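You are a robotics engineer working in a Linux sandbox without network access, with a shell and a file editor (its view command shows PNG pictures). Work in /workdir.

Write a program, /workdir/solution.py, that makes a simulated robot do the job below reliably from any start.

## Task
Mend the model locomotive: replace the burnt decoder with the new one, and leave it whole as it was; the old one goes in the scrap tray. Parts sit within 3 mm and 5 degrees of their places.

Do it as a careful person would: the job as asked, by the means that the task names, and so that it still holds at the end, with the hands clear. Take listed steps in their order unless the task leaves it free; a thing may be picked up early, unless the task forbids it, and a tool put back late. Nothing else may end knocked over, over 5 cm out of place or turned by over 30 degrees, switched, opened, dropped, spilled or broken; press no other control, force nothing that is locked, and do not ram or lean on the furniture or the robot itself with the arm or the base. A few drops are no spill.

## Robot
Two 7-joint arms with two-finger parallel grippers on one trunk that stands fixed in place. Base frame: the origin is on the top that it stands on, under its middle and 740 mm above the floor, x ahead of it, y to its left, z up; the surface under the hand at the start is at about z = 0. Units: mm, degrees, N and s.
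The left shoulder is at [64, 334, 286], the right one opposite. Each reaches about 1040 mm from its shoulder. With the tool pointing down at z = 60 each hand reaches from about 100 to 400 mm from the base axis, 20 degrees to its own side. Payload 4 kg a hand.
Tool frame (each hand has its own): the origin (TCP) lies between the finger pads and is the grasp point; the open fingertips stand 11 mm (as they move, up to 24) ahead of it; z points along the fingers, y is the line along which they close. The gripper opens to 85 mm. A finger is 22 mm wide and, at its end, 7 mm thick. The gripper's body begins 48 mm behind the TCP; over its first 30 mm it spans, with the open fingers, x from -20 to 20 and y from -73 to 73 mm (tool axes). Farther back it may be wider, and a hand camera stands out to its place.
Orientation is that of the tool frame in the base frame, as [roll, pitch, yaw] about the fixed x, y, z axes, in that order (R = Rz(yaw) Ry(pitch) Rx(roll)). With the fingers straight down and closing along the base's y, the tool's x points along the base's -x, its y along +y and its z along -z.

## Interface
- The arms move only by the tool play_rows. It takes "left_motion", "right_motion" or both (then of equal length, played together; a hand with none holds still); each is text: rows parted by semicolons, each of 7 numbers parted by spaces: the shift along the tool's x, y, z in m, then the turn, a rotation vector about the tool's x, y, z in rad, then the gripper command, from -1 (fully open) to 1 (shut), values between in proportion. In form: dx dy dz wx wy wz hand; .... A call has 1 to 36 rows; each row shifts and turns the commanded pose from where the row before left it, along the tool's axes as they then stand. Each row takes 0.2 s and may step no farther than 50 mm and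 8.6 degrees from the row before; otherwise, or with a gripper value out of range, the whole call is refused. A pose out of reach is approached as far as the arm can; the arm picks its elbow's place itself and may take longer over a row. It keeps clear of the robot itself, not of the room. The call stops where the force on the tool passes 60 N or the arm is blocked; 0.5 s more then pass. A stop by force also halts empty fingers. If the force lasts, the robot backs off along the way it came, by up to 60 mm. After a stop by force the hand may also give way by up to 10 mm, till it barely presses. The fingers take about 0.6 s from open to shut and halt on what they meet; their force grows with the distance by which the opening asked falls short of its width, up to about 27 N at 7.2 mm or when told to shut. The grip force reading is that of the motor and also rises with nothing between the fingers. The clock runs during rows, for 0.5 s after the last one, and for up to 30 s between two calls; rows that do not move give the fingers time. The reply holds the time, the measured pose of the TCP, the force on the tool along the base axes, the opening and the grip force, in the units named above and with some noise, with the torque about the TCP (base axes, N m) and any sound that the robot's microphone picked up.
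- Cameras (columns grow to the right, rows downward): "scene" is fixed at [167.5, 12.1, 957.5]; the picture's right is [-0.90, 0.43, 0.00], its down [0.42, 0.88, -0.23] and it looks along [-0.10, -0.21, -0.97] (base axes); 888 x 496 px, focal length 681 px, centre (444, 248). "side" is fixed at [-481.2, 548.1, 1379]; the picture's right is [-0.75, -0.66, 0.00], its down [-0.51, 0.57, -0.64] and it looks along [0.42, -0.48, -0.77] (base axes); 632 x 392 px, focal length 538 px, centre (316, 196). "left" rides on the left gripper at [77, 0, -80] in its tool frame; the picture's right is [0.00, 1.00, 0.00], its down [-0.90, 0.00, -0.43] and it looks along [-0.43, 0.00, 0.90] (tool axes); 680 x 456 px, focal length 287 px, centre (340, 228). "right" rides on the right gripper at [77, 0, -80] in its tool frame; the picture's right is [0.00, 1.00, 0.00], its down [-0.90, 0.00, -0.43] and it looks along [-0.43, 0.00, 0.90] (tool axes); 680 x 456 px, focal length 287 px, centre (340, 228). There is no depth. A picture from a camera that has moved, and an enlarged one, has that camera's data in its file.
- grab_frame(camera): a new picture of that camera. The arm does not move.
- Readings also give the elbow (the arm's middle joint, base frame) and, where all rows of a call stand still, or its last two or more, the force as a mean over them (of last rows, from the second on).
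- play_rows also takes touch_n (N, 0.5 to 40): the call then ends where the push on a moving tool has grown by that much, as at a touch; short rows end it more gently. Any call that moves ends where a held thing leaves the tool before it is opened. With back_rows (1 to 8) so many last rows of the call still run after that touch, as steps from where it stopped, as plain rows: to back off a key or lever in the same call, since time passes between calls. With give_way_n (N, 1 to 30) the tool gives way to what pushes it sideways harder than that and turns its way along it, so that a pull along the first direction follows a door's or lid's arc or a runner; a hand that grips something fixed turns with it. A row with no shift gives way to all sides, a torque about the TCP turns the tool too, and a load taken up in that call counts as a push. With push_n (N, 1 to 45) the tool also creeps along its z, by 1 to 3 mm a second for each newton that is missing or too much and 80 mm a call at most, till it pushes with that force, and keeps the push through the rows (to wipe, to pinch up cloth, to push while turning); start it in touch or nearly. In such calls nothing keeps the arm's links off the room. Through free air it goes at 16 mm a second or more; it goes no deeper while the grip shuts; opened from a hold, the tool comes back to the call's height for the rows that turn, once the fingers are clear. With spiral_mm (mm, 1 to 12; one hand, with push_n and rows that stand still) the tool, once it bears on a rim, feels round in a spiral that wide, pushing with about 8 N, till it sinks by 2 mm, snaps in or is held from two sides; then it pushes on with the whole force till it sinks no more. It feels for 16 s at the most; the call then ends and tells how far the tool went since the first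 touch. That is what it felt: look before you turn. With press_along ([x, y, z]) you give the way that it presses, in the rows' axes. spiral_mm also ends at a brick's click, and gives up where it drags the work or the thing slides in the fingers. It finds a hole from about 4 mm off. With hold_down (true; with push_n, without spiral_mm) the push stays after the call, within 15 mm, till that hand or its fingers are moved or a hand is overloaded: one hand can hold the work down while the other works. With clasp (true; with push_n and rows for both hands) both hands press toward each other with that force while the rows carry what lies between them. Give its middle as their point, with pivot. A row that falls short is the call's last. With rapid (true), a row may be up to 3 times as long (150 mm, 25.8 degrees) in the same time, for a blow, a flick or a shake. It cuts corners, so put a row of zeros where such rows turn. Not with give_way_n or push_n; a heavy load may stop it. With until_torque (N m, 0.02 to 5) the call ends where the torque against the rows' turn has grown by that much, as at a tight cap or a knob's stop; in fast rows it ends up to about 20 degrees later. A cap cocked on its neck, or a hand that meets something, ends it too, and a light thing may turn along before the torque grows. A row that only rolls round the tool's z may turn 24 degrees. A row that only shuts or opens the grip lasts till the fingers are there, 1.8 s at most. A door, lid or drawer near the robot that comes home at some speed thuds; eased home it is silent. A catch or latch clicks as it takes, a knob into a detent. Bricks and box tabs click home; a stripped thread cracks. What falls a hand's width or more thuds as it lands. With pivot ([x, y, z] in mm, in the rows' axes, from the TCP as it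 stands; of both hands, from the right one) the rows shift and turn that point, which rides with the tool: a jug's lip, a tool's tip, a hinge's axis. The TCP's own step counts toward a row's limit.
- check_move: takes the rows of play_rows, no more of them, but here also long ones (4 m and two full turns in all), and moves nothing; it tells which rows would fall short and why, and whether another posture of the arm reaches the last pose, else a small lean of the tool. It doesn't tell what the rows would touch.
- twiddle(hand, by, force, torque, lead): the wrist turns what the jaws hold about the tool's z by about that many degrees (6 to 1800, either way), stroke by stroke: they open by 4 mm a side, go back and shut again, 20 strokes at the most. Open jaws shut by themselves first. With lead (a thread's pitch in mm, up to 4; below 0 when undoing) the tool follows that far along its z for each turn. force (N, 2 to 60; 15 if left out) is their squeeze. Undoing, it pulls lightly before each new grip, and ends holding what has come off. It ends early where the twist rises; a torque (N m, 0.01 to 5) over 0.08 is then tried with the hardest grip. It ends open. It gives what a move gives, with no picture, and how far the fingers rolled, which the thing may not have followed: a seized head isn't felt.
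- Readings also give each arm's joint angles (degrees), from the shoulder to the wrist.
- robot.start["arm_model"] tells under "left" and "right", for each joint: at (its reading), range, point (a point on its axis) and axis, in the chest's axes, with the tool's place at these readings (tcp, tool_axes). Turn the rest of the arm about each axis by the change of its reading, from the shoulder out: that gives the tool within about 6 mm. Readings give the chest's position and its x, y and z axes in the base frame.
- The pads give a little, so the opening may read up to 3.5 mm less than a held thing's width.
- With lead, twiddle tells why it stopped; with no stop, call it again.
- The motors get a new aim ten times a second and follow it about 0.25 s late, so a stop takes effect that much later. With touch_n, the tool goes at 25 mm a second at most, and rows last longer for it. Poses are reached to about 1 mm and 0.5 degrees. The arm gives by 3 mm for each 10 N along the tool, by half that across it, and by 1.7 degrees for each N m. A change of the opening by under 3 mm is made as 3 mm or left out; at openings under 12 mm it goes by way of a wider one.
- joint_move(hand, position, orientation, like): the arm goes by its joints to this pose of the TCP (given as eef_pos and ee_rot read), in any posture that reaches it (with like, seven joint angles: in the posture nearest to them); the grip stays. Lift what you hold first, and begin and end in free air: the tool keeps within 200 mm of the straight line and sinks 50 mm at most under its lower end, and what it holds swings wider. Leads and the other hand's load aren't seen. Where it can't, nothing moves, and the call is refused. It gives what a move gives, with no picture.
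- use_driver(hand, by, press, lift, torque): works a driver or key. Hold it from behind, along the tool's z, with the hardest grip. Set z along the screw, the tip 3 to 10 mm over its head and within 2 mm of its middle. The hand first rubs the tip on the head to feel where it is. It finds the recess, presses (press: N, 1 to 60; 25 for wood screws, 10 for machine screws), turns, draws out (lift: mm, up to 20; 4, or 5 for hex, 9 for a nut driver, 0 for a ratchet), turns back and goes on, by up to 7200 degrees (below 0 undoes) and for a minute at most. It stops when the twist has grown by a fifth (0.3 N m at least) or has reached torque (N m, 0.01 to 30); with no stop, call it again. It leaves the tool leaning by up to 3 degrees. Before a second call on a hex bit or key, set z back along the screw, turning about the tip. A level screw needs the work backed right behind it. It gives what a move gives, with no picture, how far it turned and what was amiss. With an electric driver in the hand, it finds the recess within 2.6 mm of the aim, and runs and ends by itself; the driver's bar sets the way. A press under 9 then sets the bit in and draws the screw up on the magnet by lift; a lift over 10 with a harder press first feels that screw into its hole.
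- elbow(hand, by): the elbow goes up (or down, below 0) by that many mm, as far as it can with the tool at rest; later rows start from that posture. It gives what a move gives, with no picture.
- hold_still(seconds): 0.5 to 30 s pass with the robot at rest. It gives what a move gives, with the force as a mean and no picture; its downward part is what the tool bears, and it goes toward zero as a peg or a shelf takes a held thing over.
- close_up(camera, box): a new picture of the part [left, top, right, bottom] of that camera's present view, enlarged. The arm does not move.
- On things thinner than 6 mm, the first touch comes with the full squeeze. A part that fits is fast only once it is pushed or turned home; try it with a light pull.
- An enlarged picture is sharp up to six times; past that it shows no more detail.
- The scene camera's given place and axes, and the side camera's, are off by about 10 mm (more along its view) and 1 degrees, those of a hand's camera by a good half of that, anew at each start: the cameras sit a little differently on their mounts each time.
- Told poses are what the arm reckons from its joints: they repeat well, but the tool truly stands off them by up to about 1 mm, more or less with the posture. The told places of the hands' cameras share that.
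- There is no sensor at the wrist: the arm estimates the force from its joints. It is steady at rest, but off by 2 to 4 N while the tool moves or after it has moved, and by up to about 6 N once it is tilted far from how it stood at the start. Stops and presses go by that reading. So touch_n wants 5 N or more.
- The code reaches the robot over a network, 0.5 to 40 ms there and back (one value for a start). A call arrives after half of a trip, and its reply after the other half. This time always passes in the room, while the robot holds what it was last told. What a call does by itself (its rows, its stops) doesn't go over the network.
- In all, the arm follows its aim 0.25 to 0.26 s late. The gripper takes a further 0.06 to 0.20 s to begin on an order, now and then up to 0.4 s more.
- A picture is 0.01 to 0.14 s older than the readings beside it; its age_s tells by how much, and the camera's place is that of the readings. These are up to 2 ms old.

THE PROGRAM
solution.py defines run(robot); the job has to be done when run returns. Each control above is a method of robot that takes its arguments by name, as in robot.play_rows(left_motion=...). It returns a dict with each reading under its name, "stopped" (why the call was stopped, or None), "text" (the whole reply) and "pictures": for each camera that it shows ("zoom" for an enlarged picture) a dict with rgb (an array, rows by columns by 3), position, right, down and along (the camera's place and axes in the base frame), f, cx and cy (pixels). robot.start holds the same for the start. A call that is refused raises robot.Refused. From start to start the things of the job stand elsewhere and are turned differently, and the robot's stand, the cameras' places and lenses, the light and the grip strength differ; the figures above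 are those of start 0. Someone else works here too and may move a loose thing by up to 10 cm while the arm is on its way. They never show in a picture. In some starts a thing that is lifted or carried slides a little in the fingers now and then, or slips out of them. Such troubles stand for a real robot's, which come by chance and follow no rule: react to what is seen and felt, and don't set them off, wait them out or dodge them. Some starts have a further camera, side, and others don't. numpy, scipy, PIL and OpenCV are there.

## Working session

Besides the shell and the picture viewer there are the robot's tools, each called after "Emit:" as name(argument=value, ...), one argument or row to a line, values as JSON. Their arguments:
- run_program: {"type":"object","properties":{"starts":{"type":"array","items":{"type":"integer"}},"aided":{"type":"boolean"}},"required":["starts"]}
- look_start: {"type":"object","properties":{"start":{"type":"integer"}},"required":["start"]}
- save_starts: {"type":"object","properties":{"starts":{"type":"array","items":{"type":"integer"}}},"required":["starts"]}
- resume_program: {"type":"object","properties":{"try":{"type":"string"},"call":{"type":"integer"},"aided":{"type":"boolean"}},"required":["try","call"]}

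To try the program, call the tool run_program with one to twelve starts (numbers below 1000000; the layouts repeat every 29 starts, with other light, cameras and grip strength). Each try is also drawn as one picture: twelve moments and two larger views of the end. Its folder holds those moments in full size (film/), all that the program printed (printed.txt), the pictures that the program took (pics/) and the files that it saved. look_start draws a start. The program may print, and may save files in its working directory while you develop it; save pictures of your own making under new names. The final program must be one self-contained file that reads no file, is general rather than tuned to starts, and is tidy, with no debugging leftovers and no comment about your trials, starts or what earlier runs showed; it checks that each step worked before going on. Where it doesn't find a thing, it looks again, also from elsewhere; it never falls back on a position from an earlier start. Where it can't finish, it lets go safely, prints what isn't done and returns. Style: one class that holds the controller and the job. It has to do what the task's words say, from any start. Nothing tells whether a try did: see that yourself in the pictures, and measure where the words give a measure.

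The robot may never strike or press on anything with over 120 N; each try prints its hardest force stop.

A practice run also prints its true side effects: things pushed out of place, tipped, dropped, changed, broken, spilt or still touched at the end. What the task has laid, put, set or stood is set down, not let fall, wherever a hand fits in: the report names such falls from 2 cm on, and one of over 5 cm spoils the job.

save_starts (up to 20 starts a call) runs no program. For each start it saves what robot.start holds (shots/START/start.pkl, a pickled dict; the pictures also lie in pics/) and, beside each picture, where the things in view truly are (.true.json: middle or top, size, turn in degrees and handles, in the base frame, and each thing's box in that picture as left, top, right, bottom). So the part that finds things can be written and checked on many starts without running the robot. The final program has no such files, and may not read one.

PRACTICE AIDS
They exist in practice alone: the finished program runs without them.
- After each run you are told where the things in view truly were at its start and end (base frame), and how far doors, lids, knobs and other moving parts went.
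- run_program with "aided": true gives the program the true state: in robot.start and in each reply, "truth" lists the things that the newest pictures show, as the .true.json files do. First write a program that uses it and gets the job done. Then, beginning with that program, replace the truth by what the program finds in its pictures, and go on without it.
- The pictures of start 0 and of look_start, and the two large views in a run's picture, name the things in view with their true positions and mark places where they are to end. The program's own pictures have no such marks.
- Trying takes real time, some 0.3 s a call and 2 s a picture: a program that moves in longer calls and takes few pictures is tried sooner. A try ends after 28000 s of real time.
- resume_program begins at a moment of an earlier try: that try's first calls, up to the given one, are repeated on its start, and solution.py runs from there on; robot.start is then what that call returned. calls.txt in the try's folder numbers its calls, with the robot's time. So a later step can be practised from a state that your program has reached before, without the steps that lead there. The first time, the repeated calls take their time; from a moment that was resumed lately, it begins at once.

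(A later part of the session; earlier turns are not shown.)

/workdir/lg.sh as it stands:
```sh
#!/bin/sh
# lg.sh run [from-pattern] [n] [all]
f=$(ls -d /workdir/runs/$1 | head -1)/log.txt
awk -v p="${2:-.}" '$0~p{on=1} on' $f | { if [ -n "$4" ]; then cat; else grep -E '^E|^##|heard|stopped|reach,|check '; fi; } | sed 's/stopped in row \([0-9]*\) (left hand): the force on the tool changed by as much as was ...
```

```bash
cd /workdir && sed -n 420,760p sol.py
```

```text
        camera = self.camera(view)
        eye, rays = camera[:3, 3], np.c_[(pixels - view.centre) / view.f, np.ones(len(pixels))] @ camera[:3, :3].T
        reach = ray_hits(thing.boxes, T, eye, rays)
        for index in thing.discs:
            low, high = thing.boxes[index, :, :2]
            hits = apply(inv(T), eye + rays * reach[:, [index]].clip(max=1e4))[:, :2]
            reach[norm((2 * hits - low - high) / (high - low), axis=1) > 1, index] = np.inf
        part = np.where(np.isfinite(reach.min(1)), reach.argmin(1), -1)
        for name, (place, solid) in view.screens.items():
            if MODELS.get(name) is not thing:
                part[ray_hits(solid, place, eye, rays).min(1) < reach.min(1)] = -2
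        part[np.any((pixels < 3) | (pixels > view.size - 4), axis=1)] = -2
        return part

    def likeness(self, thing, T, views, count=22):
        """Overlap (0 to 1) of the thing's colours at that pose with those in the two views that show it best."""
        scores = []
        for view in views:
            outline = project(view, inv(self.camera(view)) @ T, thing.corners)[0].clip(0, view.size)
            spread = (np.arange(count ** 2)[:, None] * [.7548777, .5698403] % 1 - .5) * 1.4 + .5
            pixels = outline.min(0) + np.ptp(outline, axis=0) * spread
            part = self.render(thing, T, view, pixels)
            shown = np.array(thing.colours + ['', ''])[part]
            both = either = 0
            for colour in set(thing.colours):
                counts = shown == colour if colour in DULL else (part > -2) & ~np.isin(shown, DULL)
                seen = (sample(self.mask(view, colour), pixels[None])[0] > .5) & counts
                weight = 2 if colour in ('orange', 'gold') else 1
                both += weight * np.sum(seen & (shown == colour))
                either += weight * np.sum(seen | (shown == colour))
            scores.append(both / (either + count / 2))
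        return np.mean(sorted(scores)[-2:])

    def climb(self, thing, T, views, steps, axes=np.eye(3)):
        """Improves the likeness by ever smaller steps (mm and degrees) along the axes."""
        best = self.likeness(thing, T, views, 36)
        for scale in (1, .5, .25):
            for _ in range(8):
                before = best
                for step in [sign * scale * row for row in np.diag(steps) if row.any() for sign in (1, -1)]:
                    trial = nudged(T, step, axes)
                    score = self.likeness(thing, trial, views, 36)
                    if score > best + .002:
                        best, T = score, trial
                if best == before:
                    break
        return T

    def match_edges(self, thing, T, view, reach):
        """Pairs the thing's outline, colour borders and creases with the edges in the picture that lie within reach (mm)."""
        local = inv(self.camera(view)) @ T
        sight = inv(local)[:3, 3] - thing.points
        front = [np.sum(normal * sight, 1) > 0 for normal in (thing.first, thing.second)]
        tangent, corner = np.cross(thing.first, thing.second), thing.first + thing.second
        outward = unit(np.cross(tangent, sight))
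        outward *= np.sign(np.sum(outward * corner, 1))[:, None]
        inner, outer = (self.render(thing, T, view, project(view, local, thing.points + s * outward)[0]) for s in (-.7, .7))
        names = np.array(thing.colours + ['', ''])
        own = (inner == thing.part) | ((outer == thing.part) & front[0] & front[1])
        crease = front[0] & front[1] & (inner == outer) & np.isin(names[inner], thing.creased)
        keep = np.flatnonzero(own & (front[0] | front[1]) & (np.minimum(inner, outer) > -2) & (crease | (names[inner] != names[outer])))
        if len(keep) < 5:
            return None
        points = (thing.points + (front[0] ^ front[1])[:, None] * thing.radius * (outward - corner))[keep]
        pixels, depth = project(view, local, points)
        along = unit(project(view, local, points + tangent[keep])[0] - pixels)
        across = along[:, ::-1] * [1, -1]
        across *= np.sign(np.sum(across * (project(view, local, points + outward[keep])[0] - pixels), 1))[:, None]
        scale = np.median(depth) / view.f
        span = int(max(2, reach / scale)) + 5
        steps = np.arange(-span, span + 1)

        def profile(image):
            lines = pixels[:, None] + steps[:, None] * across[:, None]
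            return sum(sample(image, lines + s * along[:, None]) for s in (-2, 0, 2)) / 3

        inside = sum((1. * (names[inner] == colour) - (names[outer] == colour))[keep, None] * profile(self.mask(view, colour))
                     for colour in set(thing.colours))
        border = cv2.filter2D(inside, -1, np.array([[1, 1, 1, 0, 0, 0, -1, -1, -1]]) / 3).clip(0, 1)
        for colour in thing.creased:
            solid = cv2.dilate(profile(self.mask(view, colour)), np.ones((1, 7)))
            border = np.where((crease & (names[inner] == colour))[keep, None], solid, border)
        slope = norm(np.gradient(profile(view.rgb), axis=1), axis=2)
        rows = np.arange(len(keep))
        best = np.argmax(np.sqrt(slope) * border * (1 - .3 * abs(steps) / span) * (abs(steps) <= span - 4), axis=1)
        found = (border[rows, best] > .4) & (slope[rows, best] > 1.5)
        best = best.clip(3, 2 * span - 3)
        for _ in range(2):
            best += np.argmax([slope[rows, best + d] for d in (-1, 0, 1)], axis=0) - 1
        before, peak, after = (slope[rows, best + d] for d in (-1, 0, 1))
        shift = steps[best] + np.clip((before - after) / (2 * np.minimum(before + after - 2 * peak, -1e-6)), -.5, .5)
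        return Bag(view=view, points=points[found], across=across[found], scale=scale, sought=len(keep),
                   pixels=(pixels + shift[:, None] * across)[found]) if found.any() else None

    def fit(self, thing, prior, slack, views, axes=np.eye(3), reaches=(3, 1.5, .8, .5), calibrate=False):
        """Refines a pose on the edges in the views; gives it with the share of the edges that then lie on the model.

        slack is how far the prior may be off, along and about the axes. With calibrate the error in the camera's
        mounting is found along with it.
        """
        free = 12 if calibrate else 6
        slack, x = np.r_[slack, 5, 5, 8, .6, .6, .6][:free], np.r_[np.zeros(6), self.mount_error]
        for reach in reaches:
            matches = [m for m in (self.match_edges(thing, nudged(prior, x[:6], axes), v, reach) for v in views) if m]
            if not matches:
                return prior, 0
            noise = np.concatenate([np.full(len(m.points), np.hypot(.1, .7 * m.scale)) for m in matches])
            weight = np.concatenate([np.full(len(m.points), 50 / max(m.sought, 50)) for m in matches]) / noise ** 2

            def misses(x):
                T = nudged(prior, x[:6], axes)
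                gaps = [project(m.view, inv(self.camera(m.view, x[6:])) @ T, m.points)[0] - m.pixels for m in matches]
                return np.concatenate([m.scale * np.sum(m.across * gap, 1) for m, gap in zip(matches, gaps)])

            for tolerance in (.6, .4, .25, .15):
                miss = misses(x)
                slopes = np.array([(misses(x + d) - miss) / .01 for d in .01 * np.eye(12)[:free]])
                trust = weight / (1 + (miss / (noise + tolerance * reach)) ** 2) ** 2
                x[:free] -= np.linalg.solve(slopes * trust @ slopes.T + np.diag(slack ** -2),
                                            slopes * trust @ miss + x[:free] / slack ** 2)
            self.mount_error = x[6:].copy()
        return nudged(prior, x[:6], axes), np.sum(abs(misses(x)) < 3 * noise) / sum(m.sought for m in matches)

    # Finding things

    def ground_map(self, views, colour, height):
        """For each view and table cell whether that colour shows there at that height; NaN where it can't be seen."""
        layers = []
        for view in views:
            pixels = project(view, inv(self.camera(view)), np.insert(GRID, 2, height, axis=2))[0]
            visible = np.pad(np.ones(view.size[::-1] - 2, np.float32), 1)
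            for place, box in [(place, box) for place, solid in view.screens.values() for box in solid]:
                outline = project(view, inv(self.camera(view)) @ place, corners([box]))[0]
                cv2.fillConvexPoly(visible, cv2.convexHull(np.int32(outline.clip(-5000, 5000))), 0)
            layers.append(np.where(sample(visible, pixels) > .5, sample(self.mask(view, colour), pixels), np.nan))
        return np.array(layers)

    def find_flat(self, name, views):
        """Finds a thing that always stands on the table by its template; tells whether it did."""
        patches, yaws = TEMPLATES[name]
        maps = {}
        for colour, height, *_ in patches:
            layers = self.ground_map(views, colour, height)
            maps[colour] = np.float32((np.nansum(layers, 0) + .004) / (np.isfinite(layers).sum(0) + .01))
        size = int(max(norm(np.abs([xs, ys]).max(1)) for _, _, xs, ys, _ in patches) / CELL) + 2
        offsets = CELL * (np.stack(np.mgrid[-size:size + 1, -size:size + 1][::-1], -1))
        best, place = 0, None
        for yaw in yaws:
            local, score = offsets @ turn('z', yaw)[:2, :2], 0
            for colour, _, xs, ys, weight in patches:
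                depth = np.minimum(local - [xs[0], ys[0]], [xs[1], ys[1]] - local).min(2)
                kernel = np.float32(np.clip(depth / CELL + .5, 0, 1))
                score += weight * cv2.filter2D(maps[colour], -1, kernel / kernel.sum(), borderType=cv2.BORDER_CONSTANT)
            cell = np.unravel_index(np.argmax(score), score.shape)
            if score[cell] > best:
                best, place = score[cell], pose([*GRID[cell], 0], turn('z', yaw))
        if best > .55 and name == 'tray':
            place, best = max((self.fit_tray(place @ pose(rotation=turn('z', yaw)), views) for yaw in (0, 90)), key=lambda f: f[1])
            best += .15
        if best > .55:
            self.places[name] = place @ LEAFLET_SLOPE if name == 'leaflet' else place
        return best > .55

    def fit_tray(self, prior, views):
        place, share = self.fit(MODELS['tray'], prior, [4, 4, .3, .2, .2, 3], views, reaches=(5, 3, 1.5))
        return level(place, 0), share

    def spots(self, name, view):
        """Rays toward the patches in a picture that have the colour and size of the thing's mark."""
        thing, camera = MODELS[name], self.camera(view)
        size = np.prod(np.ptp(thing.boxes[thing.mark], axis=0).clip(5)) ** (1 / 3) * view.f / camera[2, 3]
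        mask = self.mask(view, thing.colours[thing.mark])
        blob = cv2.GaussianBlur(mask, (0, 0), size / 2) - cv2.GaussianBlur(mask, (0, 0), size * 1.2)
        peaks = np.argwhere((blob > .08) & (blob >= cv2.dilate(blob, np.ones((2 * int(size) + 1,) * 2))))
        rays = unit(np.c_[(peaks[:, ::-1] - view.centre) / view.f, np.ones(len(peaks))] @ camera[:3, :3].T)
        wanted = rays[:, 2] < -.4
        for other in {'leaflet', 'shell', 'new decoder', 'burnt decoder'} & set(self.places) - {name}:
            wanted &= np.isinf(ray_hits(SOLIDS[other] + [[-2], [2]], self.places[other], camera[:3, 3], rays).min(1))
        return rays[wanted]

    def search(self, name, views):
        """The pose in which the thing best explains the views, with its likeness."""
        thing, guesses = MODELS[name], []
        mark = thing.boxes[thing.mark].mean(0)
        for view in views:
            eye = self.camera(view)[:3, 3]
            for ray, rest, floor in product(self.spots(name, view), thing.rests, (0, 12, DECK)):
                trials = []
                for yaw in range(0, 360, 24):
                    T = resting(thing, turn('z', yaw) @ rest, (0, 0), floor)
                    T[:3, 3] += eye + ray * (apply(T, mark) - eye)[2] / ray[2] - apply(T, mark)
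                    trials.append(T)
                T = max(trials, key=lambda T: self.likeness(thing, T, [view], 14))
                if np.all((T[:2, 3] > GRID[0, 0]) & (T[:2, 3] < GRID[-1, -1])):
                    guesses.append(T)
        guesses = sorted(guesses, key=lambda T: -self.likeness(thing, T, views))[:6]
        if name in self.places:
            guesses.append(self.places[name])
        best, place = 0, None
        stride = np.ptp(thing.corners) / 12
        for T in guesses:
            T = self.climb(thing, T, views, [stride, stride, stride, 0, 0, 8])
            for _ in range(2):
                T, share = self.fit(thing, T, [4, 4, 4, 3, 3, 6], views, reaches=(stride, stride / 2, .8))
            score = self.likeness(thing, T, views, 40) + share / 3
            if score > best:
                best, place = score, T
        return place, self.likeness(thing, place, views) if best else 0

    def clear_view(self):
        if not self.held:
            self.set_jaws(54)

    def overlook(self, index):
        self.clear_view()
        self.travel(OVERLOOKS[index])
        self.overviews = self.overviews[-2:] + [self.look()]

    def spot(self, name, views):
        """Looks for a thing in pictures from afar; tells whether it shows."""
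        if name in TEMPLATES:
            return self.find_flat(name, views)
        place, likeness = self.search(name, views)
        if likeness > .3:
            self.places[name] = place
        return likeness > .3

    def hunt(self, name):
        """Looks over the table from one place after another till the thing shows."""
        self.places.pop(name, None)
        for index in range(len(OVERLOOKS)):
            self.overlook(index)
            if index >= 2 and self.spot(name, self.overviews):
                return
        raise RuntimeError('the %s is nowhere to be seen' % name)

    def views_of(self, name, heights=(90, 140, 210), margin=20):
        """Pictures of where the thing should be, from two sides."""
        place, views, used = self.places[name], [], []
        points = apply(place, MODELS[name].corners)
        middle = np.r_[points.mean(0)[:2], points[:, 2].max()]
        now = sum(self.twist(self.aim['left']))
        inward = unit(OVERLOOKS[0][:3, 3] - middle) * [1, 1, 0]
        self.clear_view()
        for height, shift, swing in product(heights, (0, 80, 200), (0, 45, -45, 90, -90, 135, -135, 180)):
            T = pose(middle + height * UP + shift * inward, facing(now + swing))
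            eye = (T @ self.camera_in_tool)[:3, 3]
            pixel = apply(inv(T @ self.camera_in_tool), middle)
            if (all(unit(eye - middle) @ other < .9 for other in used) and -.6 < pixel[1] / pixel[2] < .2
                    and abs(pixel[0] / pixel[2]) < .8 and abs(self.twist(T)[0]) < 140 and self.clearance(T, 55) > 12
                    and self.in_sight(name, middle + 4 * UP, T) and self.reaches(T)):
                self.travel(T)
                views.append(self.look(points, margin))
                used.append(unit(eye - middle))
                if len(views) == 2:
                    break
        return views

    def inspect(self, name):
        """Measures where the thing lies now, and looks for it anew if it has gone. Gives the pictures it used."""
        for attempt in range(3):
            if attempt or name not in self.places:
                self.hunt(name)
            views = self.views_of(name)
            place, likeness = self.search(name, views)
            if likeness > .45:
                self.places[name] = place
                return views
        raise RuntimeError('the %s could not be made out' % name)

    def track(self, name, view=None):
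        """Corrects the place of a thing from a close picture; it must be nearly where it was."""
        thing, prior = MODELS[name], self.places[name]
        view = view or self.look(apply(prior, thing.corners))
        place, share = self.fit(thing, prior, [2, 2, .6, .5, .5, 1.5], [view])
        if share < .3 or (name != 'chassis' and self.likeness(thing, place, [view]) < .45):
            raise RuntimeError('the %s is not where it was' % name)
        self.places[name] = place

    def track_chassis(self, views):
        """Measures the chassis by its circuit board. It rolls on the rails, so it may have gone some way along them."""
        thing, prior = MODELS['chassis'], level(self.places['chassis'], DECK)
        place, share = self.fit(thing, prior, [3, 2, .5, .3, .3, 1], views, prior[:3, :3], (5, 3, 1.5, .8, .5))
        if share < .35:
            raise RuntimeError('the circuit board is not where it was')
        self.places['chassis'] = place

    def check_grip(self):
        """Measures how the load sits in the fingers, as it may have slid."""
        held, thing, tool = self.held, MODELS[self.held.name], self.tool()
        if abs(self.width() - held.width) > 4:
            raise RuntimeError('the %s has left the fingers' % held.name)
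        prior, axes, size = tool @ held.grip, tool[:3, :3], np.ptp(thing.corners)
        views = [self.look(apply(prior, thing.corners), size / 3)]
        fits = [self.fit(thing, prior, [1, 1, 1, .7, 1.5, .7], views, axes, (1.5, .8, .5))]
        if fits[0][1] < .85 or max(apart(fits[0][0], prior)) > 1.5:
            for sag, tilt in product((0, size / 6), (0, -12, 12, -25, 25)):
                T = nudged(raised(prior, -sag), [0, 0, 0, 0, tilt, 0], axes)
                T = self.climb(thing, T, views, [size / 12, 0, size / 12, 0, size / 20, 0], axes)
                T, _ = self.fit(thing, T, [5, 1, 5, .7, 8, .7], views, axes)
                fits.append(self.fit(thing, T, [5, 1, 5, .7, 8, .7], views, axes, (1.5, .8, .5)))
        scores = [self.likeness(thing, T, views, 40) + share - min(sum(apart(T, prior)) / 100, .1) for T, share in fits]
        if max(scores) < .8:
            raise RuntimeError('the %s does not sit in the fingers as it should' % held.name)
        held.grip = inv(tool) @ fits[np.argmax(scores)][0]

    def map_clutter(self):
        """Notes where the overviews show neither the table nor a known thing."""
        layers = self.ground_map(self.overviews, 'table', 0)
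        cells = np.insert(GRID[::2, ::2], 2, 0, axis=2)
        for layer, view in zip(layers, self.overviews):
            eye = self.camera(view)[:3, 3]
            hits = [ray_hits(SOLIDS[name] + [[-10], [10]], place, eye, cells.reshape(-1, 3) - eye).min(1) for name, place in self.places.items()]
            layer[np.kron(np.isfinite(np.min(hits, axis=0)).reshape(cells.shape[:2]), np.ones((2, 2))) > 0] = np.nan
        clutter = np.isfinite(layers).any(0) & (np.nansum(layers, 0) < .5)
        clutter = cv2.morphologyEx(np.uint8(clutter), cv2.MORPH_OPEN, np.ones((9, 9)))
        self.clutter_gap = CELL * cv2.distanceTransform(1 - clutter, cv2.DIST_L2, 5)

    def free_spots(self, name, rest):
        """Poses for the thing on bare table, with costs that are low where there is room and the way is short."""
        thing = MODELS[name]
        bare = cv2.medianBlur(np.uint8(np.nansum(self.ground_map(self.overviews, 'table', 0), 0) > .5), 3)
        bare &= np.array([self.distance(np.insert(row, 2, 10, axis=1), {name}) > 9.9 for row in GRID])
        room = CELL * cv2.distanceTransform(np.pad(bare[1:-1, 1:-1], 1), cv2.DIST_L2, 5)
        spots = GRID[::4, ::4].reshape(-1, 2)
        patches = spots // 64 @ [100, 1]
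        choices = []
        for yaw in range(0, 360, 15):
            rotation = turn('z', yaw) @ rest
            outline = spots[:, None] + (thing.points[::len(thing.points) // 80] @ rotation.T)[:, :2]
            gap = sample(room, (outline - GRID[0, 0]) / CELL).min(1)
            cost = norm(spots - HUB, axis=1) / 20 + norm(spots - self.shoulder, axis=1) / 20 - gap.clip(max=25)
            if name != 'new decoder' and 'new decoder' in self.places:
                cost += (80 - norm(outline - self.places['new decoder'][:2, 3], axis=2).min(1)).clip(0) / 3
            order = np.array([i for i in np.argsort(cost) if gap[i] >= 5], int)
            choices += [(cost[i], resting(thing, rotation, spots[i], 0)) for i in order[np.unique(patches[order], return_index=True)[1]]]
        return choices

    # Handling

    def suits(self, tool, grasp, skip=()):
```

```bash
cd /workdir && sed -n 760,1080p sol.py
```

```text
    def suits(self, tool, grasp, skip=()):
        """Whether the hand fits in at that pose, both shut on the thing and open."""
        return (slant(-tool[:3, 2]) < 52 and abs(self.twist(tool)[0]) < 165
                and min(self.clearance(tool, width, {grasp.name, *skip}) for width in (grasp.width, grasp.opening)) > 1.2)

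    def strain(self, tool):
        """A cost for poses of the hand that lean or lie near the end of the wrist's range."""
        return slant(-tool[:3, 2]) ** 2 / 300 + max(0, abs(self.twist(tool)[0]) - 135) / 8

    def decoder_grasps(self, name):
        """The ways to take a decoder as it lies, by its sides or its ends, the easiest first."""
        place, grasps = self.places[name], []
        for (heading, width), lean in product(((0, 18), (180, 18), (90, 30), (270, 30)), range(-180, 180, 10)):
            rotation = facing(heading, lean)
            tool = place @ pose(3.5 * UP - rotation[:, 2] * (finger_length(width) - 5), rotation)
            if abs(tool[2, 1]) > .45 or any(max(apart(tool, T)) < 12 for T in self.failed_grasps):
                continue
            for lift, spare in product((0, 2, 4), (12, 7)):
                T = raised(tool, lift)
                grasp = Bag(name=name, grip=inv(T) @ place, width=width, opening=width + spare)
                if self.suits(T, grasp) and self.in_sight(name, place[:3, 3], T):
                    # Seen square on, a face tells little about the tilt.
                    square_on = abs(unit((inv(grasp.grip) @ self.camera_in_tool)[:3, 3])).max() > .96
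                    grasp.cost = (self.strain(T) + 10 * abs(T[2, 1]) + lift + width / 6 - spare / 3 + 2 * square_on
                                  + max(0, 5 - self.clearance(T, grasp.opening, {name})))
                    grasps.append(grasp)
                    break
        return sorted(grasps, key=lambda grasp: grasp.cost)

    def first_in_reach(self, name, grasps, wanted=lambda grasp, tool: True):
        for grasp in grasps[:16]:
            tool = self.places[name] @ inv(grasp.grip)
            if self.reaches(tool) and wanted(grasp, tool):
                return grasp
        raise RuntimeError('the %s lies so that the hand cannot take it' % name)

    def pick(self, grasp):
        """Takes the thing, looking once more just above it and with the fingers round it."""
        name = grasp.name
        self.set_jaws(grasp.opening)
        goal = self.places[name] @ inv(grasp.grip)
        away = unit(UP - goal[2, 1] * goal[:3, 1]) * (np.ptp(MODELS[name].corners[:, 2]) + 4)
        self.failed_grasps.append(goal)
        self.travel(pose(away) @ goal)
        self.track(name)
        self.settle(pose(away) @ self.places[name] @ inv(grasp.grip))
        if self.move(pose(-away) @ self.aim['left'], step=4, still=1, touch_n=7):
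            raise RuntimeError('the fingers met something beside the %s' % name)
        self.track(name)
        self.settle(self.places[name] @ inv(grasp.grip))
        self.set_jaws(0)
        if abs(self.width() - grasp.width) > 3:
            self.set_jaws(grasp.opening)
            raise RuntimeError('the fingers did not close on the %s' % name)
        self.failed_grasps.pop()
        grasp.grip, self.held = inv(self.tool()) @ self.places.pop(name), grasp

    def lift(self, height):
        self.move(raised(self.aim['left'], height), step=10, still=2)
        self.check_grip()

    def release(self):
        """Opens the fingers and draws the hand up off the thing."""
        held, self.held = self.held, None
        self.places[held.name] = self.tool() @ held.grip
        self.set_jaws(held.opening)
        self.move(raised(self.aim['left'], 45), step=10)

    def best_place(self, grasp, choices, via=()):
        """The cheapest of the choices (cost, place) where a thing that is held so can be set down, or None."""
        tools = [(cost, place @ inv(grasp.grip)) for cost, place in choices]
        tools.sort(key=lambda choice: choice[0] + self.strain(choice[1]) + apart(choice[1], self.aim['left'])[1] / 40)
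        tried = []
        for _, tool in tools:
            if len(tried) < 12 and self.suits(tool, grasp) and all(sum(apart(tool, T)) > 40 for T in tried):
                if self.reaches(*via, tool):
                    return tool @ grasp.grip
                tried.append(tool)
        return None

    def carry(self, choices):
        """Takes the load to just above the best of the places, and gives that place."""
        for _ in range(3):
            place = self.best_place(self.held, choices)
            if place is None:
                raise RuntimeError('there is no room for the %s' % self.held.name)
            tool = place @ inv(self.held.grip)
            self.travel(raised(tool, 35))
            self.check_grip()
            if max(apart(place @ inv(self.held.grip), tool)) < 4:
                break
        return place

    def set_down(self, place):
        """Lowers the load gently to its place and lets go."""
        tool = place @ inv(self.held.grip)
        self.settle(raised(tool, 30))
        if self.move(raised(tool, 3), step=4, touch_n=6) or self.move(raised(tool, -.7), step=1, still=1, touch_n=6):
            self.check_grip()
            if (self.tool() @ self.held.grip - place)[2, 3] > 5:
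                self.move(raised(self.aim['left'], 40), step=10)
                raise RuntimeError('something is in the way of the %s' % self.held.name)
        self.release()

    def holding(self, name):
        return self.held is not None and self.held.name == name

    def seated(self, name, home):
        distance, angle = apart(self.places[name], self.places['chassis'] @ home)
        return distance < 1.8 and angle < 3.5

    # The job

    def survey(self):
        """Puts the right arm out of the way, finds the things and calibrates the hand camera on the shell."""
        self.move(RIGHT_REST, hand='right')
        self.reading = self.robot.elbow(hand='right', by=150)
        for index in range(3):
            self.overlook(index)
        self.balance_colours(self.overviews[0])
        self.find_flat('leaflet', self.overviews)
        if not self.spot('shell', self.overviews):
            self.hunt('shell')
        place = self.places['shell'] = level(self.places['shell'], DECK)
        views = list(self.overviews)
        for spot, swing in (([45, 0, 135], 80), ([-45, 0, 135], -80), ([0, 0, 100], 0)):
            self.travel(place @ pose(spot, facing(swing)))
            views.append(self.look(apply(place, MODELS['shell'].corners), 18))
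        for reaches in ((12, 8, 5, 3), (3, 1.5, .8, .5)):
            place, share = self.fit(MODELS['shell'], level(place, DECK), [10, 10, .3, .2, .2, 3], views, reaches=reaches, calibrate=True)
        if share < .5:
            raise RuntimeError('the shell does not show clearly enough to calibrate the camera')
        self.places['shell'] = self.places['chassis'] = place
        self.find_flat('leaflet', self.overviews)
        self.find_flat('pad', self.overviews)
        for name in ('tray', 'new decoder'):
            if not self.spot(name, self.overviews):
                self.hunt(name)
        self.map_clutter()

    def take_shell(self, headings):
        for lean, heading in product((0, 10, -10, 20, -20), headings):
            grasp = Bag(name='shell', grip=inv(pose([3, 0, 28], facing(heading, lean))), width=38, opening=54)
            tool = self.places['shell'] @ inv(grasp.grip)
            if self.suits(tool, grasp) and self.reaches(tool):
                return self.pick(grasp)
        raise RuntimeError('the shell lies so that the hand cannot take it')

    def remove_shell(self):
        if not self.holding('shell'):
            if 'shell' not in self.places or not self.seated('shell', np.eye(4)):
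                self.inspect('shell')
            if self.places['shell'][2, 3] < 8 and slant(self.places['shell'][:3, 2]) < 10:
                return
            self.take_shell((0, 180))
            self.move(raised(self.aim['left'], 9), step=1.5)
            self.places['burnt decoder'] = self.places['chassis'] @ HOME
            self.lift(55)
        self.set_down(self.carry(self.free_spots('shell', np.eye(3))))

    def in_tray(self):
        middle = apply(inv(self.places['tray']), self.places['burnt decoder'][:3, 3])
        return abs(middle[0]) < 36 and abs(middle[1]) < 31 and middle[2] < 24

    def tray_places(self):
        thing, tray = MODELS['burnt decoder'], self.places['tray']
        return [(np.hypot(x, y) / 3, resting(thing, tray[:3, :3] @ turn('z', yaw) @ rest, apply(tray, [x, y, 0]), 4))
                for rest, yaw, x, y in product(thing.rests, range(0, 360, 30), (0, -12, 12), (0, -9, 9))]

    def scrap_burnt_decoder(self):
        name = 'burnt decoder'
        if not self.holding(name):
            views = self.inspect(name)
            if self.in_tray():
                return
            if apart(self.places[name], self.places['chassis'] @ HOME)[0] < 6:
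                self.track_chassis(views)
            if self.seated(name, HOME):
                self.places[name] = self.places['chassis'] @ HOME
                self.pick(Bag(name=name, grip=inv(pose([0, 0, 21.5], facing(0))), width=18, opening=29))
                # A straight pull would lift the chassis off the rails, so the decoder is rocked loose first.
                pivot = pose([0, 0, 26])
                self.move(self.aim['left'] @ pivot @ pose(rotation=turn('y', -9)) @ inv(pivot), angle=1.5)
                self.move(pose(self.places['chassis'][:3, 0] + 8 * UP) @ self.aim['left'], step=.7)
            else:
                self.pick(self.first_in_reach(name, self.decoder_grasps(name)))
            self.lift(25)
        for _ in range(3):
            place, tray = self.carry(self.tray_places()), self.places['tray']
            if self.fit_tray(tray, [self.look()])[1] > .5:
                break
            if not self.find_flat('tray', self.views_of('tray', (140, 210), 150)):
                self.hunt('tray')
            if apart(tray, self.places['tray'])[0] < 8:
                place = self.carry(self.tray_places())
                break
        self.set_down(place)
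        self.inspect(name)
        if not self.in_tray():
            raise RuntimeError('the burnt decoder is not in the tray')

    def plugging(self, grasp):
        """The pose of the hand when it has plugged in a decoder that it holds so."""
        return self.places['chassis'] @ HOME @ inv(grasp.grip)

    def regrasp_places(self):
        """Where the new decoder may rest to be taken anew: in the pad's groove, leaning on its pins or on its side."""
        choices = [(cost / 4 + abs(roll) / 6, place) for roll in (42, -42, 90, -90)
                   for cost, place in self.free_spots('new decoder', turn('x', roll))]
        if 'pad' in self.places:
            choices += [(sink, self.places['pad'] @ pose([0, 0, 15 + sink], turn('z', yaw))) for sink in (0, 3) for yaw in (0, 180)]
        return choices

    def take_new_decoder(self):
        """Takes the new decoder so that it can be plugged in, or else so that it can be put down better."""
        name = 'new decoder'
        grasps = self.decoder_grasps(name)
        direct = [grasp for grasp in grasps if self.suits(self.plugging(grasp), grasp)]
        direct.sort(key=lambda grasp: grasp.cost + 1.5 * self.strain(self.plugging(grasp)))
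        try:
            grasp = self.first_in_reach(name, direct, lambda grasp, tool: self.reaches(tool, self.plugging(grasp)))
        except RuntimeError:
            choices = self.regrasp_places()
            grasps.sort(key=lambda grasp: grasp.cost + slant(-grasp.grip[:3, 2]) / 5)
            grasp = self.first_in_reach(name, grasps, lambda grasp, tool: self.best_place(grasp, choices, [tool]) is not None)
        self.pick(grasp)

    def press_home(self, home, hover, force):
        """Lines the load up over its home on the chassis and presses it in, feeling for the way if it meets a rim."""
        name = self.held.name

        def goal(height):
            return raised(self.places['chassis'] @ home, height) @ inv(self.held.grip)

        def height():
            return (self.tool() @ self.held.grip - self.places['chassis'] @ home)[2, 3]

        for _ in range(3):
            back = unit((goal(0) @ self.camera_in_tool - goal(0))[:3, 3] * [1, 1, 0]) * np.ptp(MODELS[name].corners) * -.55
            self.travel(pose(back) @ goal(60))
            self.track_chassis([self.look(apply(self.places['chassis'], MODELS['chassis'].corners), 10)])
            for _ in range(3):
                self.check_grip()
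                if max(apart(self.tool(), goal(hover + 18))) < 4:
                    break
                self.travel(goal(hover + 18))
            self.settle(goal(hover))
            self.sounds, start = '', self.aim['left']
            self.move(raised(start, -hover), step=1, touch_n=6)
            if 4 < height() < 10:
                self.move(self.aim['left'], still=3, push_n=force, spiral_mm=3, press_along=list(-self.aim['left'][2, :3]))
            if height() < 4:
                self.move(raised(self.aim['left'], -height() - force / 3), step=1, touch_n=force)
            if 'snap' in self.sounds:
                return
            self.move(start, step=2, angle=2, still=2)
        raise RuntimeError('the %s did not snap home' % name)

    def fit_new_decoder(self):
        name = 'new decoder'
        for _ in range(4):
            if not self.holding(name):
                self.inspect(name)
                if self.seated(name, HOME):
                    return
                self.take_new_decoder()
                self.lift(30)
            if self.suits(self.plugging(self.held), self.held) and self.reaches(self.plugging(self.held)):
                break
            self.set_down(self.carry(self.regrasp_places()))
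        else:
            raise RuntimeError('the new decoder could not be turned the right way up')
        self.press_home(HOME, PIN_LENGTH + 3, 17)
        self.held.opening = self.held.width + 8
        self.release()
        self.track_chassis(self.inspect(name))
        if not self.seated(name, HOME):
            raise RuntimeError('the new decoder does not sit in its socket')

    def refit_shell(self):
        if not self.holding('shell'):
            self.inspect('shell')
            self.take_shell((0,))
            self.lift(30)
        self.press_home(pose([-.5, 0, 0]), 12, 30)
        self.release()
        self.inspect('shell')
        if not self.seated('shell', np.eye(4)):
            raise RuntimeError('the shell does not sit on the chassis')

    def recover(self):
        """Gets the hand clear after a setback, and notes a load that it has lost."""
        self.move(self.aim['left'], still=2)
        if self.held and abs(self.width() - self.held.width) > 4:
            self.places.pop(self.held.name, None)
            self.held = None
        self.move(raised(self.aim['left'], np.clip(150 - self.aim['left'][2, 3], 0, 40)), step=10)

    def run(self):
        steps = [('finding the things', self.survey), ('taking the shell off', self.remove_shell),
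                 ('putting the burnt decoder in the scrap tray', self.scrap_burnt_decoder),
                 ('plugging the new decoder in', self.fit_new_decoder), ('putting the shell back on', self.refit_shell)]
        while steps:
            for _ in range(5):
                try:
                    steps[0][1]()
                    print('Done:', steps.pop(0)[0])
                    break
                except RuntimeError as trouble:
                    print('Setback in %s: %s' % (steps[0][0], trouble))
                    self.recover()
            else:
                print('Not done:', '; '.join(title for title, _ in steps))
                break
        self.move(raised(self.aim['left'], 40))


def run(robot):
    Mender(robot).run()
```

```bash
cd /workdir && cat tail.py; cat rep.py; cat x2.py; cat ov.py
```

```text
# ---- development logging (not part of the final program)
import pickle as _pk, time as _tm, traceback as _tb, os as _os
_LOG = []
def _six(T): return np.r_[T[:3,3],Rotation.from_matrix(T[:3,:3]).as_euler('xyz',degrees=True)]
def _f(v,n=1): return '['+' '.join(('%.'+str(n)+'f')%x for x in v)+']'
def _log(s): _LOG.append(s)
class _Proxy:
    def __init__(s, r): s.r=r; s.start=r.start; s.Refused=r.Refused; s.n=0; s.truth={}; s.checks=0; s.t=0; s.t0=_tm.time()
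    def __getattr__(s, name):
        f=getattr(s.r,name)
        def call(**k):
            s.n+=1
            if _tm.time()-s.t0>1100: raise TimeoutError('watchdog')
            try: o=f(**k)
            except s.Refused as e:
                _log('%3d   %s REFUSED %s'%(s.n,name,str(e)[:200])); raise
            for t in o.get('truth') or []: s.truth[t['name']]=t
            extra=' | '.join(l[:300] for l in o['text'].split('\n') if l and not l.startswith(('left_','right_','chest','time_s','left joints','right joints')))
            if name=='check_move':
                s.checks+=1
                if 'every row is in reach' not in extra: _log('%3d   check %s'%(s.n,extra[:170]))
            elif 'left_eef_pos' in o:
                s.t=o['time_s']; rows=k.get('left_motion','').count(';')+1
                _log('%3d   t%.0f %s%d %s %s F%s w%.1f %s %s'%(s.n,s.t,name[0],rows,_f(o['left_eef_pos']),_f(o['left_ee_rot']),_f(o['left_wrist_force']),o['left_gripper_width'],'T%g'%k['touch_n'] if 'touch_n' in k else '',extra))
            return o
        return call
def _draw(M,thing,T,view,label):
    im=np.ascontiguousarray(view.rgb[:,:,::-1].clip(0,255).astype(np.uint8))
    local=inv(M.camera(view))@T; allp=project(view,local,thing.corners)[0]
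    lo,hi=allp.min(0).clip(0,view.size),allp.max(0).clip(0,view.size); c=(lo+hi)/2; k=max(680/view.size[0],min(4,(np.array([680,456])/(hi-lo+100)).min())); o=c-np.array([680,456])/k/2
    im=cv2.warpAffine(im,np.array([[k,0,-o[0]*k],[0,k,-o[1]*k]],float),(680,456),flags=cv2.INTER_CUBIC)
    P=lambda u:tuple(int(round(a*8)) for a in np.clip((u-o)*k,-3000,3000))
    for b in allp.reshape(-1,8,2):
        for i in range(8):
            for j in (1,2,4):
                if not i&j: cv2.line(im,P(b[i]),P(b[i|j]),(0,255,0),1,cv2.LINE_AA,3)
    m=M.match_edges(thing,T,view,.6)
    if m:
        for p in m.pixels: cv2.circle(im,P(p),9,(255,0,255),-1,cv2.LINE_AA,3)
    cv2.putText(im,label,(5,20),0,.6,(0,255,255),2); return im
_TN={'shell':'locomotive shell','chassis':'locomotive chassis','new decoder':'new decoder','burnt decoder':'burnt decoder','tray':'scrap tray','pad':'antistatic pad','leaflet':'locomotive leaflet'}
class _Dev(Mender):
    def __init__(s,robot):
        s.all=[]; s.ov=[]; s.events=[]; super().__init__(robot)
    def view(s,p):
        v=super().view(p); v.raw=p['rgb']; return v
    def look(s,*a,**k):
        v=super().look(*a,**k); v.id=len(s.all); s.all.append(v); v.truth=dict(s.robot.truth); v.call=s.robot.n; return v
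    def tr(s,name):
        t=s.robot.truth.get(_TN[name])
        return ' truth %s y%s t%s'%(t['centre'],t['yaw'],t['tilt']) if t else ''
    def note(s,what,name,T,views,extra=''):
        n=len(s.events); s.events.append(dict(what=what,name=name,T=T,views=[v.id for v in views],mount=s.mount_error.copy(),places=dict(s.places),held=s.held and dict(vars(s.held))))
        _log('E%d %s %s %s v%s %s%s'%(n,what,name,_f(_six(T)) if T is not None else None,[v.id for v in views],extra,s.tr(name)))
        if T is not None and name in MODELS:
            for v in views[-2:]: s.ov.append(('%02d_%d'%(n,v.id),cv2.imencode('.jpg',_draw(s,MODELS[name],T,v,'E%d %s %s v%d'%(n,what,name,v.id)))[1].tobytes()))
    def fit(s,*a,**k):
        r=super().fit(*a,**k); s.share=r[1]; s.fitted=r[0]
        if k.get('calibrate'): s.note('cal','shell',r[0],a[3],'share %.2f mount %s'%(r[1],_f(s.mount_error,2)))
        return r
    def search(s,name,views,*a,**k):
        t=_tm.process_time(); r=super().search(name,views,*a,**k); s.note('search',name,r[0],views,'like %.2f cpu %.0f'%(r[1],_tm.process_time()-t)); return r
    def find_flat(s,name,views,*a,**k):
        r=super().find_flat(name,views,*a,**k); s.note('flat',name,s.places.get(name),views,str(r)); return r
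    def fit_tray(s,prior,views):
        r=super().fit_tray(prior,views)
        if len(views)==1: s.note('traycheck','tray',r[0],views,'share %.2f'%r[1])
        return r
    def pick(s,g):
        _log('## pick %s w%d tool %s'%(g.name,g.width,_f(_six(s.places[g.name]@inv(g.grip)),0))); return super().pick(g)
    def track(s,name,*a,**k):
        try: return super().track(name,*a,**k)
        finally: s.note('track',name,s.fitted,s.all[-1:],'share %.2f'%s.share)
    def track_chassis(s,views,*a,**k):
        try: return super().track_chassis(views,*a,**k)
        finally: s.note('board','chassis',s.fitted,views,'share %.2f'%s.share)
    def check_grip(s,*a,**k):
        n=s.held.name
        try: return super().check_grip(*a,**k)
        finally:
            if s.held: s.note('grip',n,s.tool()@s.held.grip,s.all[-1:],'in hand %s'%(_f(_six(s.held.grip@pose(rotation=facing(0))))))
_print=print
def print(*a):
    if a[0]!='Done:': _print(*a)
    _log('## '+' '.join(map(str,a)))
def run(robot):
    P=_Proxy(robot); M=_Dev(P); t0=_tm.time()
    try: M.run()
    except Exception: print(_tb.format_exc()[-500:])
    _print('calls',P.n,'checks',P.checks,'pics',len(M.all),'sim',round(P.t),'real',round(_tm.time()-t0),'cpu',round(_tm.process_time()))
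    open('log.txt','w').write('\n'.join(_LOG)+'\n')
    _pk.dump(dict(views=[{k:(cv2.imencode('.png',x)[1].tobytes() if k=='raw' else x) for k,x in vars(v).items() if k not in('rgb','masks')} for v in M.all],events=M.events,ov=dict(M.ov),balance=M.balance,clutter=M.clutter_gap),open('dev.pkl','wb'))
def _resumed(robot, folder, ev, start, opening):
    P=_Proxy(robot); now=robot.start; P.start=_pk.load(open('/workdir/shots/%d/start.pkl'%(start%29),'rb')); M=_Dev(P)
    D=_pk.load(open('/workdir/runs/%s/dev.pkl'%folder,'rb')); e=D['events'][ev]
    M.reading=now; M.aim={h:M.tool(h) for h in M.aim}; M.opening['left']=opening; M.balance=D['balance']; M.mount_error=e['mount']; M.places=e['places']; M.clutter_gap=D['clutter']; M.held=e['held'] and Bag(**e['held'])
    for v in D['views'][:3]:
        v=dict(v); v['rgb']=cv2.GaussianBlur(cv2.imdecode(np.frombuffer(v['raw'],np.uint8),1).astype(np.float32),(0,0),1); v['masks']={}; M.overviews.append(Bag(**v))
    return P,M
def _dump(M):
    open('log.txt','w').write('\n'.join(_LOG)+'\n')
    _pk.dump(dict(views=[{k:(cv2.imencode('.png',x)[1].tobytes() if k=='raw' else x) for k,x in vars(v).items() if k not in('rgb','masks')} for v in M.all],events=M.events,ov=dict(M.ov),balance=M.balance,clutter=M.clutter_gap),open('dev.pkl','wb'))
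# replay helpers on dev.pkl
from off import *
import glob
def run(name):
    r=glob.glob('runs/'+name)[0]; D=pickle.load(open(r+'/dev.pkl','rb')); M=mender(); M.balance=D['balance']; return M,D
def getview(D,i,held=None):
    v=dict(D['views'][i]); v['rgb']=cv2.GaussianBlur(cv2.imdecode(np.frombuffer(v['raw'],np.uint8),1).astype(np.float32),(0,0),1); v['masks']={}
    if 'screens' not in v:
        v['screens']={'fingers':(v['tool'],v['fingers'])}
        if held: v['screens'][held['name']]=(v['tool']@held['grip'],MODELS[held['name']].boxes+[[-1],[1]])
    v['tool']=v['screens']['fingers'][0]; return Bag(**v)
def at(M,D,n):
    e=D['events'][n]; M.mount_error=e['mount'].copy(); M.places={'robot':np.eye(4),**e['places']}; M.held=e['held'] and Bag(**e['held'])
    vs=[getview(D,i,e['held']) for i in e['views']]; T=vs[-1].tool
    M.reading={'left_eef_pos':T[:3,3],'left_ee_rot':six(T)[3:],'left_gripper_width':M.held.width if M.held else 54}; M.aim['left']=T
    if 'clutter' in D: M.clutter_gap=D['clutter']
    return e,vs

def run(robot):
    P,M=_resumed(robot,'017_start8',34,8,0)
    try:
      for shift in [(1.3,0),(-1.3,0),(0,1.3),(0,-1.3),(1.8,1.8),(-1.8,-1.8),(0,0)]:
        _log('#### shift %s'%(shift,))
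        view=M.look(np.r_[apply(M.tool()@M.held.grip,MODELS['new decoder'].corners),apply(M.places['chassis'],MODELS['chassis'].corners)],4)
        M.check_grip(view); M.track_chassis([view])
        M.settle(raised(M.places['chassis']@pose([*shift,0])@HOME,9)@inv(M.held.grip),.6)
        start=M.aim['left']; M.sounds=''
        M.move(raised(start,-4),step=.8,touch_n=5)
        M.reading=P.play_rows(left_motion=M.rows([M.aim['left']]*3),push_n=16,spiral_mm=3); M.aim['left']=M.tool()
        if M.tool()[2,3]<start[2,3]-6:
            pivot=pose([0,0,26]); M.move(M.aim['left']@pivot@pose(rotation=turn('y',-9))@inv(pivot),angle=1.5)
            M.move(pose(M.places['chassis'][:3,0]+10*UP)@M.aim['left'],step=.7)
        M.move(raised(start,3),step=2,angle=2,still=2)
    except Exception: print(_tb.format_exc()[-800:])
    _dump(M)
# ov.py run cols ev ev ... (events; vN = raw view N)
import cv2,numpy as np,sys,pickle,glob
r=glob.glob('runs/'+sys.argv[1])[0]; D=pickle.load(open(r+'/dev.pkl','rb')); cols=int(sys.argv[2]); a=[]
for e in sys.argv[3:]:
    if e[0]=='v':
        im=cv2.imdecode(np.frombuffer(D['views'][int(e[1:])]['raw'],np.uint8),1)[:,:,::-1]; im=cv2.resize(im,(680,456),interpolation=cv2.INTER_AREA); cv2.putText(im,e,(5,20),0,.6,(0,255,255),2); a.append(im)
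    elif e[0]=='f':
        im=cv2.imread(sorted(glob.glob(r+'/film/*'))[int(e[1:])]); a.append(cv2.resize(im,(680,456),interpolation=cv2.INTER_AREA))
    else: a+=[cv2.imdecode(np.frombuffer(b,np.uint8),1) for k,b in D['ov'].items() if int(k.split('_')[0])==int(e)]
while len(a)%cols: a.append(a[0]*0)
im=np.vstack([np.hstack(a[i:i+cols]) for i in range(0,len(a),cols)]); k=min(1,1500/im.shape[1])
cv2.imwrite('v/t.png',cv2.resize(im,None,fx=k,fy=k,interpolation=cv2.INTER_AREA))
```

```bash
cd /workdir && ./lg.sh 020_start13 'Done: putting the burnt' 70
```

```text
## Done: putting the burnt in the scrap tray
E20 search new [252.7 -287.7 10.2 0.3 0.4 112.7] v[19, 20] like 0.85 cpu 4 tr[254, -288, 10] y112.0 t0
## pick new w30 tool [253 -287 32 -180 -0 -157]
E21 track new [253.5 -287.5 9.5 0.3 0.1 112.4] v[21] share 0.97 tr[254, -288, 10] y112.0 t0
E22 track new [253.4 -287.3 9.5 -0.5 -0.2 113.1] v[22] share 0.96 tr[254, -288, 10] y112.0 t0
E23 grip new [253.8 -285.7 38.5 2.7 -1.7 114.5] v[23] in hand [-0.1 1.0 22.7 3.4 1.6 88.4] tr[253, -287, 40] y113.0 t1
E24 grip new [159.9 -58.6 50.5 0.2 -0.3 92] v[24] in hand [0.4 1.2 22.6 3.7 1.9 88.3] tr[159, -59, 52] y90.0 t2
E25 search new [158.6 -59.7 15.7 3.2 1.7 89.9] v[25, 26] like 0.80 cpu 4 tr[160, -60, 15] y90.0 t0
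## pick new w18 tool [160 -59 40 177 -2 -90]
E26 track new [158.6 -59.7 15.5 2.8 2.1 90.4] v[27] share 0.70 tr[160, -60, 15] y90.0 t0
E27 track new [158.7 -59.3 15.2 2.1 2.5 90.4] v[28] share 0.79 tr[160, -60, 15] y90.0 t0
E28 grip new [157.0 -58.7 44.9 2.0 2.5 90.8] v[29] in hand [-0.4 1.2 25.0 -0.2 -0.1 179.2] tr[158, -60, 45] y90.0 t1
E29 grip new [161.1 -58.8 51.4 0.1 -0.1 91.8] v[30] in hand [-0.5 1.1 24.9 -0.1 0.1 179.2] tr[162, -60, 52] y91.0 t2
141   t219 p7 [161.8 -58.7 46.7] [179.8 0.0 -89] F[-0.4 0.9 2.1] w18.0 T6 TOUCH row 7
E30 grip new [160.5 -58.4 21.8 0.2 -0.2 91.9] v[31] in hand [-0.3 1.2 24.9 -0.0 0.2 179.1] tr[162, -59, 22] y91.0 t2
## Setback in plugging the new in: something is in the way of the new decoder
E31 grip new [160.6 -56.1 50.6 -0.1 -0.0 91.8] v[32] in hand [-0.4 1.1 24.7 0.0 0.1 179.2] tr[162, -57, 51] y91.0 t2
E32 search new [160.6 -57.4 15.2 -0.1 1.1 91.4] v[33, 34] like 0.79 cpu 4 tr[161, -58, 15] y91.0 t0
## pick new w18 tool [161 -57 38 -180 -1 -89]
E33 track new [160.5 -57.7 15.6 0.2 0.6 91.3] v[35] share 0.79 tr[161, -58, 15] y91.0 t0
E34 track new [160.6 -56.6 14.4 0.3 1.4 91.3] v[36] share 0.83 tr[161, -58, 15] y91.0 t0
E35 grip new [160.5 -56.6 44.4 0.3 2.0 91.2] v[37] in hand [-0.3 0.7 21.8 0.3 -0.6 -179.8] tr[161, -57, 45] y91.0 t0
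E36 grip new [160.0 -56.1 51.5 -0.4 -3.2 92.3] v[38] in hand [-1.5 0.7 22.8 0.3 2.8 -179.8] tr[161, -58, 53] y92.0 t2
E37 search new [160.8 -58.2 14.9 0.1 -0.6 92.2] v[39, 40] like 0.78 cpu 5 tr[162, -59, 15] y92.0 t0
## pick new w18 tool [161 -58 37 180 1 -88]
E38 track new [160.5 -57.8 14.4 0.3 0.1 91.9] v[41] share 0.69 tr[162, -59, 15] y92.0 t0
E39 track new [160.9 -57.3 14.4 0.3 1.1 91.9] v[42] share 0.82 tr[162, -59, 15] y92.0 t0
E40 grip new [160.3 -57.7 45.0 0.5 1.8 91.5] v[43] in hand [0.8 0.8 21.4 0.3 -0.8 -179.4] tr[161, -59, 45] y92.0 t1
E41 grip new [160.6 -56.3 52.1 -0.2 0.2 92.1] v[44] in hand [0.5 0.9 21.9 0.3 -0.9 -179.5] tr[161, -57, 53] y93.0 t2
E42 search new [161.1 -57.0 15.2 -1.2 -0.9 92.6] v[45, 46] like 0.77 cpu 5 tr[162, -57, 15] y93.0 t0
## pick new w18 tool [161 -57 38 -179 1 -87]
E43 track new [161.3 -56.3 14.0 -0.9 -0.3 92.4] v[47] share 0.79 tr[162, -57, 15] y93.0 t0
E44 track new [161.4 -56.3 14.0 -0.5 0.9 92.4] v[48] share 0.84 tr[162, -57, 15] y93.0 t0
E45 grip new [160.9 -56.6 43.6 0.8 2.6 92.7] v[49] in hand [-0.9 1.2 21.5 1.2 -1.7 179.4] tr[162, -58, 44] y92.0 t1
E46 grip new [160.3 -56.4 51.8 0.3 -0.0 92.5] v[50] in hand [-0.8 1.2 21.4 1.7 -1.5 179] tr[162, -57, 52] y91.0 t2
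## Setback in plugging the new in: the new decoder could not be turned the right way up
E47 search new [161.7 -58.2 15.5 -0.6 2.1 91] v[51, 52] like 0.80 cpu 4 tr[162, -58, 15] y91.0 t0
## pick new w18 tool [161 -57 38 -179 -2 -89]
E48 track new [161.2 -57.8 15.0 -0.2 2.6 90.7] v[53] share 0.69 tr[162, -58, 15] y91.0 t0
E49 track new [161.2 -57.6 14.9 0.1 2.3 90.7] v[54] share 0.81 tr[162, -58, 15] y91.0 t0
E50 grip new [160.8 -57.0 45.0 0.1 2.0 90.6] v[55] in hand [-0.5 0.6 22.1 0.2 0.5 -179.7] tr[162, -58, 45] y91.0 t0
E51 grip new [161.0 -57.1 51.8 -0.3 -0.0 92] v[56] in hand [-0.4 0.8 22.2 0.1 0.5 -179.7] tr[162, -58, 52] y92.0 t2
E52 search new [161.1 -57.1 15.5 -1.2 0.2 92.6] v[57, 58] like 0.78 cpu 4 tr[162, -57, 15] y92.0 t0
## pick new w18 tool [161 -57 38 -179 -0 -87]
E53 track new [160.9 -56.8 15.2 -0.8 0.2 92.5] v[59] share 0.78 tr[162, -57, 15] y92.0 t0
E54 track new [160.9 -56.4 14.7 -0.4 1.1 92.4] v[60] share 0.82 tr[162, -57, 15] y92.0 t0
E55 grip new [160.1 -56.6 44.7 -0.1 2.0 92.7] v[61] in hand [0.1 0.9 22.2 0.2 -0.7 179.8] tr[161, -58, 45] y92.0 t0
E56 grip new [160.1 -56.9 52.5 0.0 -0.0 92] v[62] in hand [0.1 0.9 22.0 0.3 -0.7 179.7] tr[161, -58, 53] y92.0 t2
E57 search new [160.9 -57.3 15.8 -1.3 0.2 91.8] v[63, 64] like 0.81 cpu 4 tr[161, -57, 15] y92.0 t0
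## pick new w18 tool [160 -57 38 -179 -0 -88]
E58 track new [160.7 -57.2 15.1 -0.9 0.5 91.8] v[65] share 0.75 tr[161, -57, 15] y92.0 t0
E59 track new [160.7 -56.4 14.4 -0.4 1.4 91.5] v[66] share 0.82 tr[161, -57, 15] y92.0 t0
E60 grip new [160.0 -56.5 43.4 0.5 2.0 92] v[67] in hand [-0.1 1.3 22.3 1.0 -0.5 179.4] tr[161, -58, 44] y91.0 t0
E61 grip new [161.0 -55.8 50.6 -0.4 -3.5 92.4] v[68] in hand [-1.0 1.3 23.1 0.9 3.1 179.1] tr[162, -58, 52] y91.0 t2
E62 search new [161.8 -58.5 15.5 -0.9 -0.6 91.2] v[69, 70] like 0.78 cpu 4 tr[162, -59, 15] y91.0 t0
## pick new w18 tool [161 -59 38 -179 1 -89]
E63 track new [161.8 -58.4 14.7 -0.5 -0.2 90.9] v[71] share 0.78 tr[162, -59, 15] y91.0 t0
E64 track new [161.6 -57.6 14.2 -0.2 1.0 90.8] v[72] share 0.82 tr[162, -59, 15] y91.0 t0
E65 grip new [160.7 -58.1 44.5 -0.1 2.1 90.5] v[73] in hand [0.7 0.6 21.9 0.3 -1.1 -179.7] tr[162, -59, 45] y91.0 t0
E66 grip new [160.5 -57.4 51.1 0.1 0.1 91.8] v[74] in hand [0.7 0.8 22.1 0.4 -1.0 -179.6] tr[161, -58, 51] y92.0 t2
## Setback in plugging the new in: the new decoder could not be turned the right way up
E67 search new [160.6 -57.4 15.4 -1.2 -1.2 92.8] v[75, 76] like 0.81 cpu 3 tr[161, -58, 15] y93.0 t0
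##     if self.reaches(tool) and wanted(grasp, tool):
```

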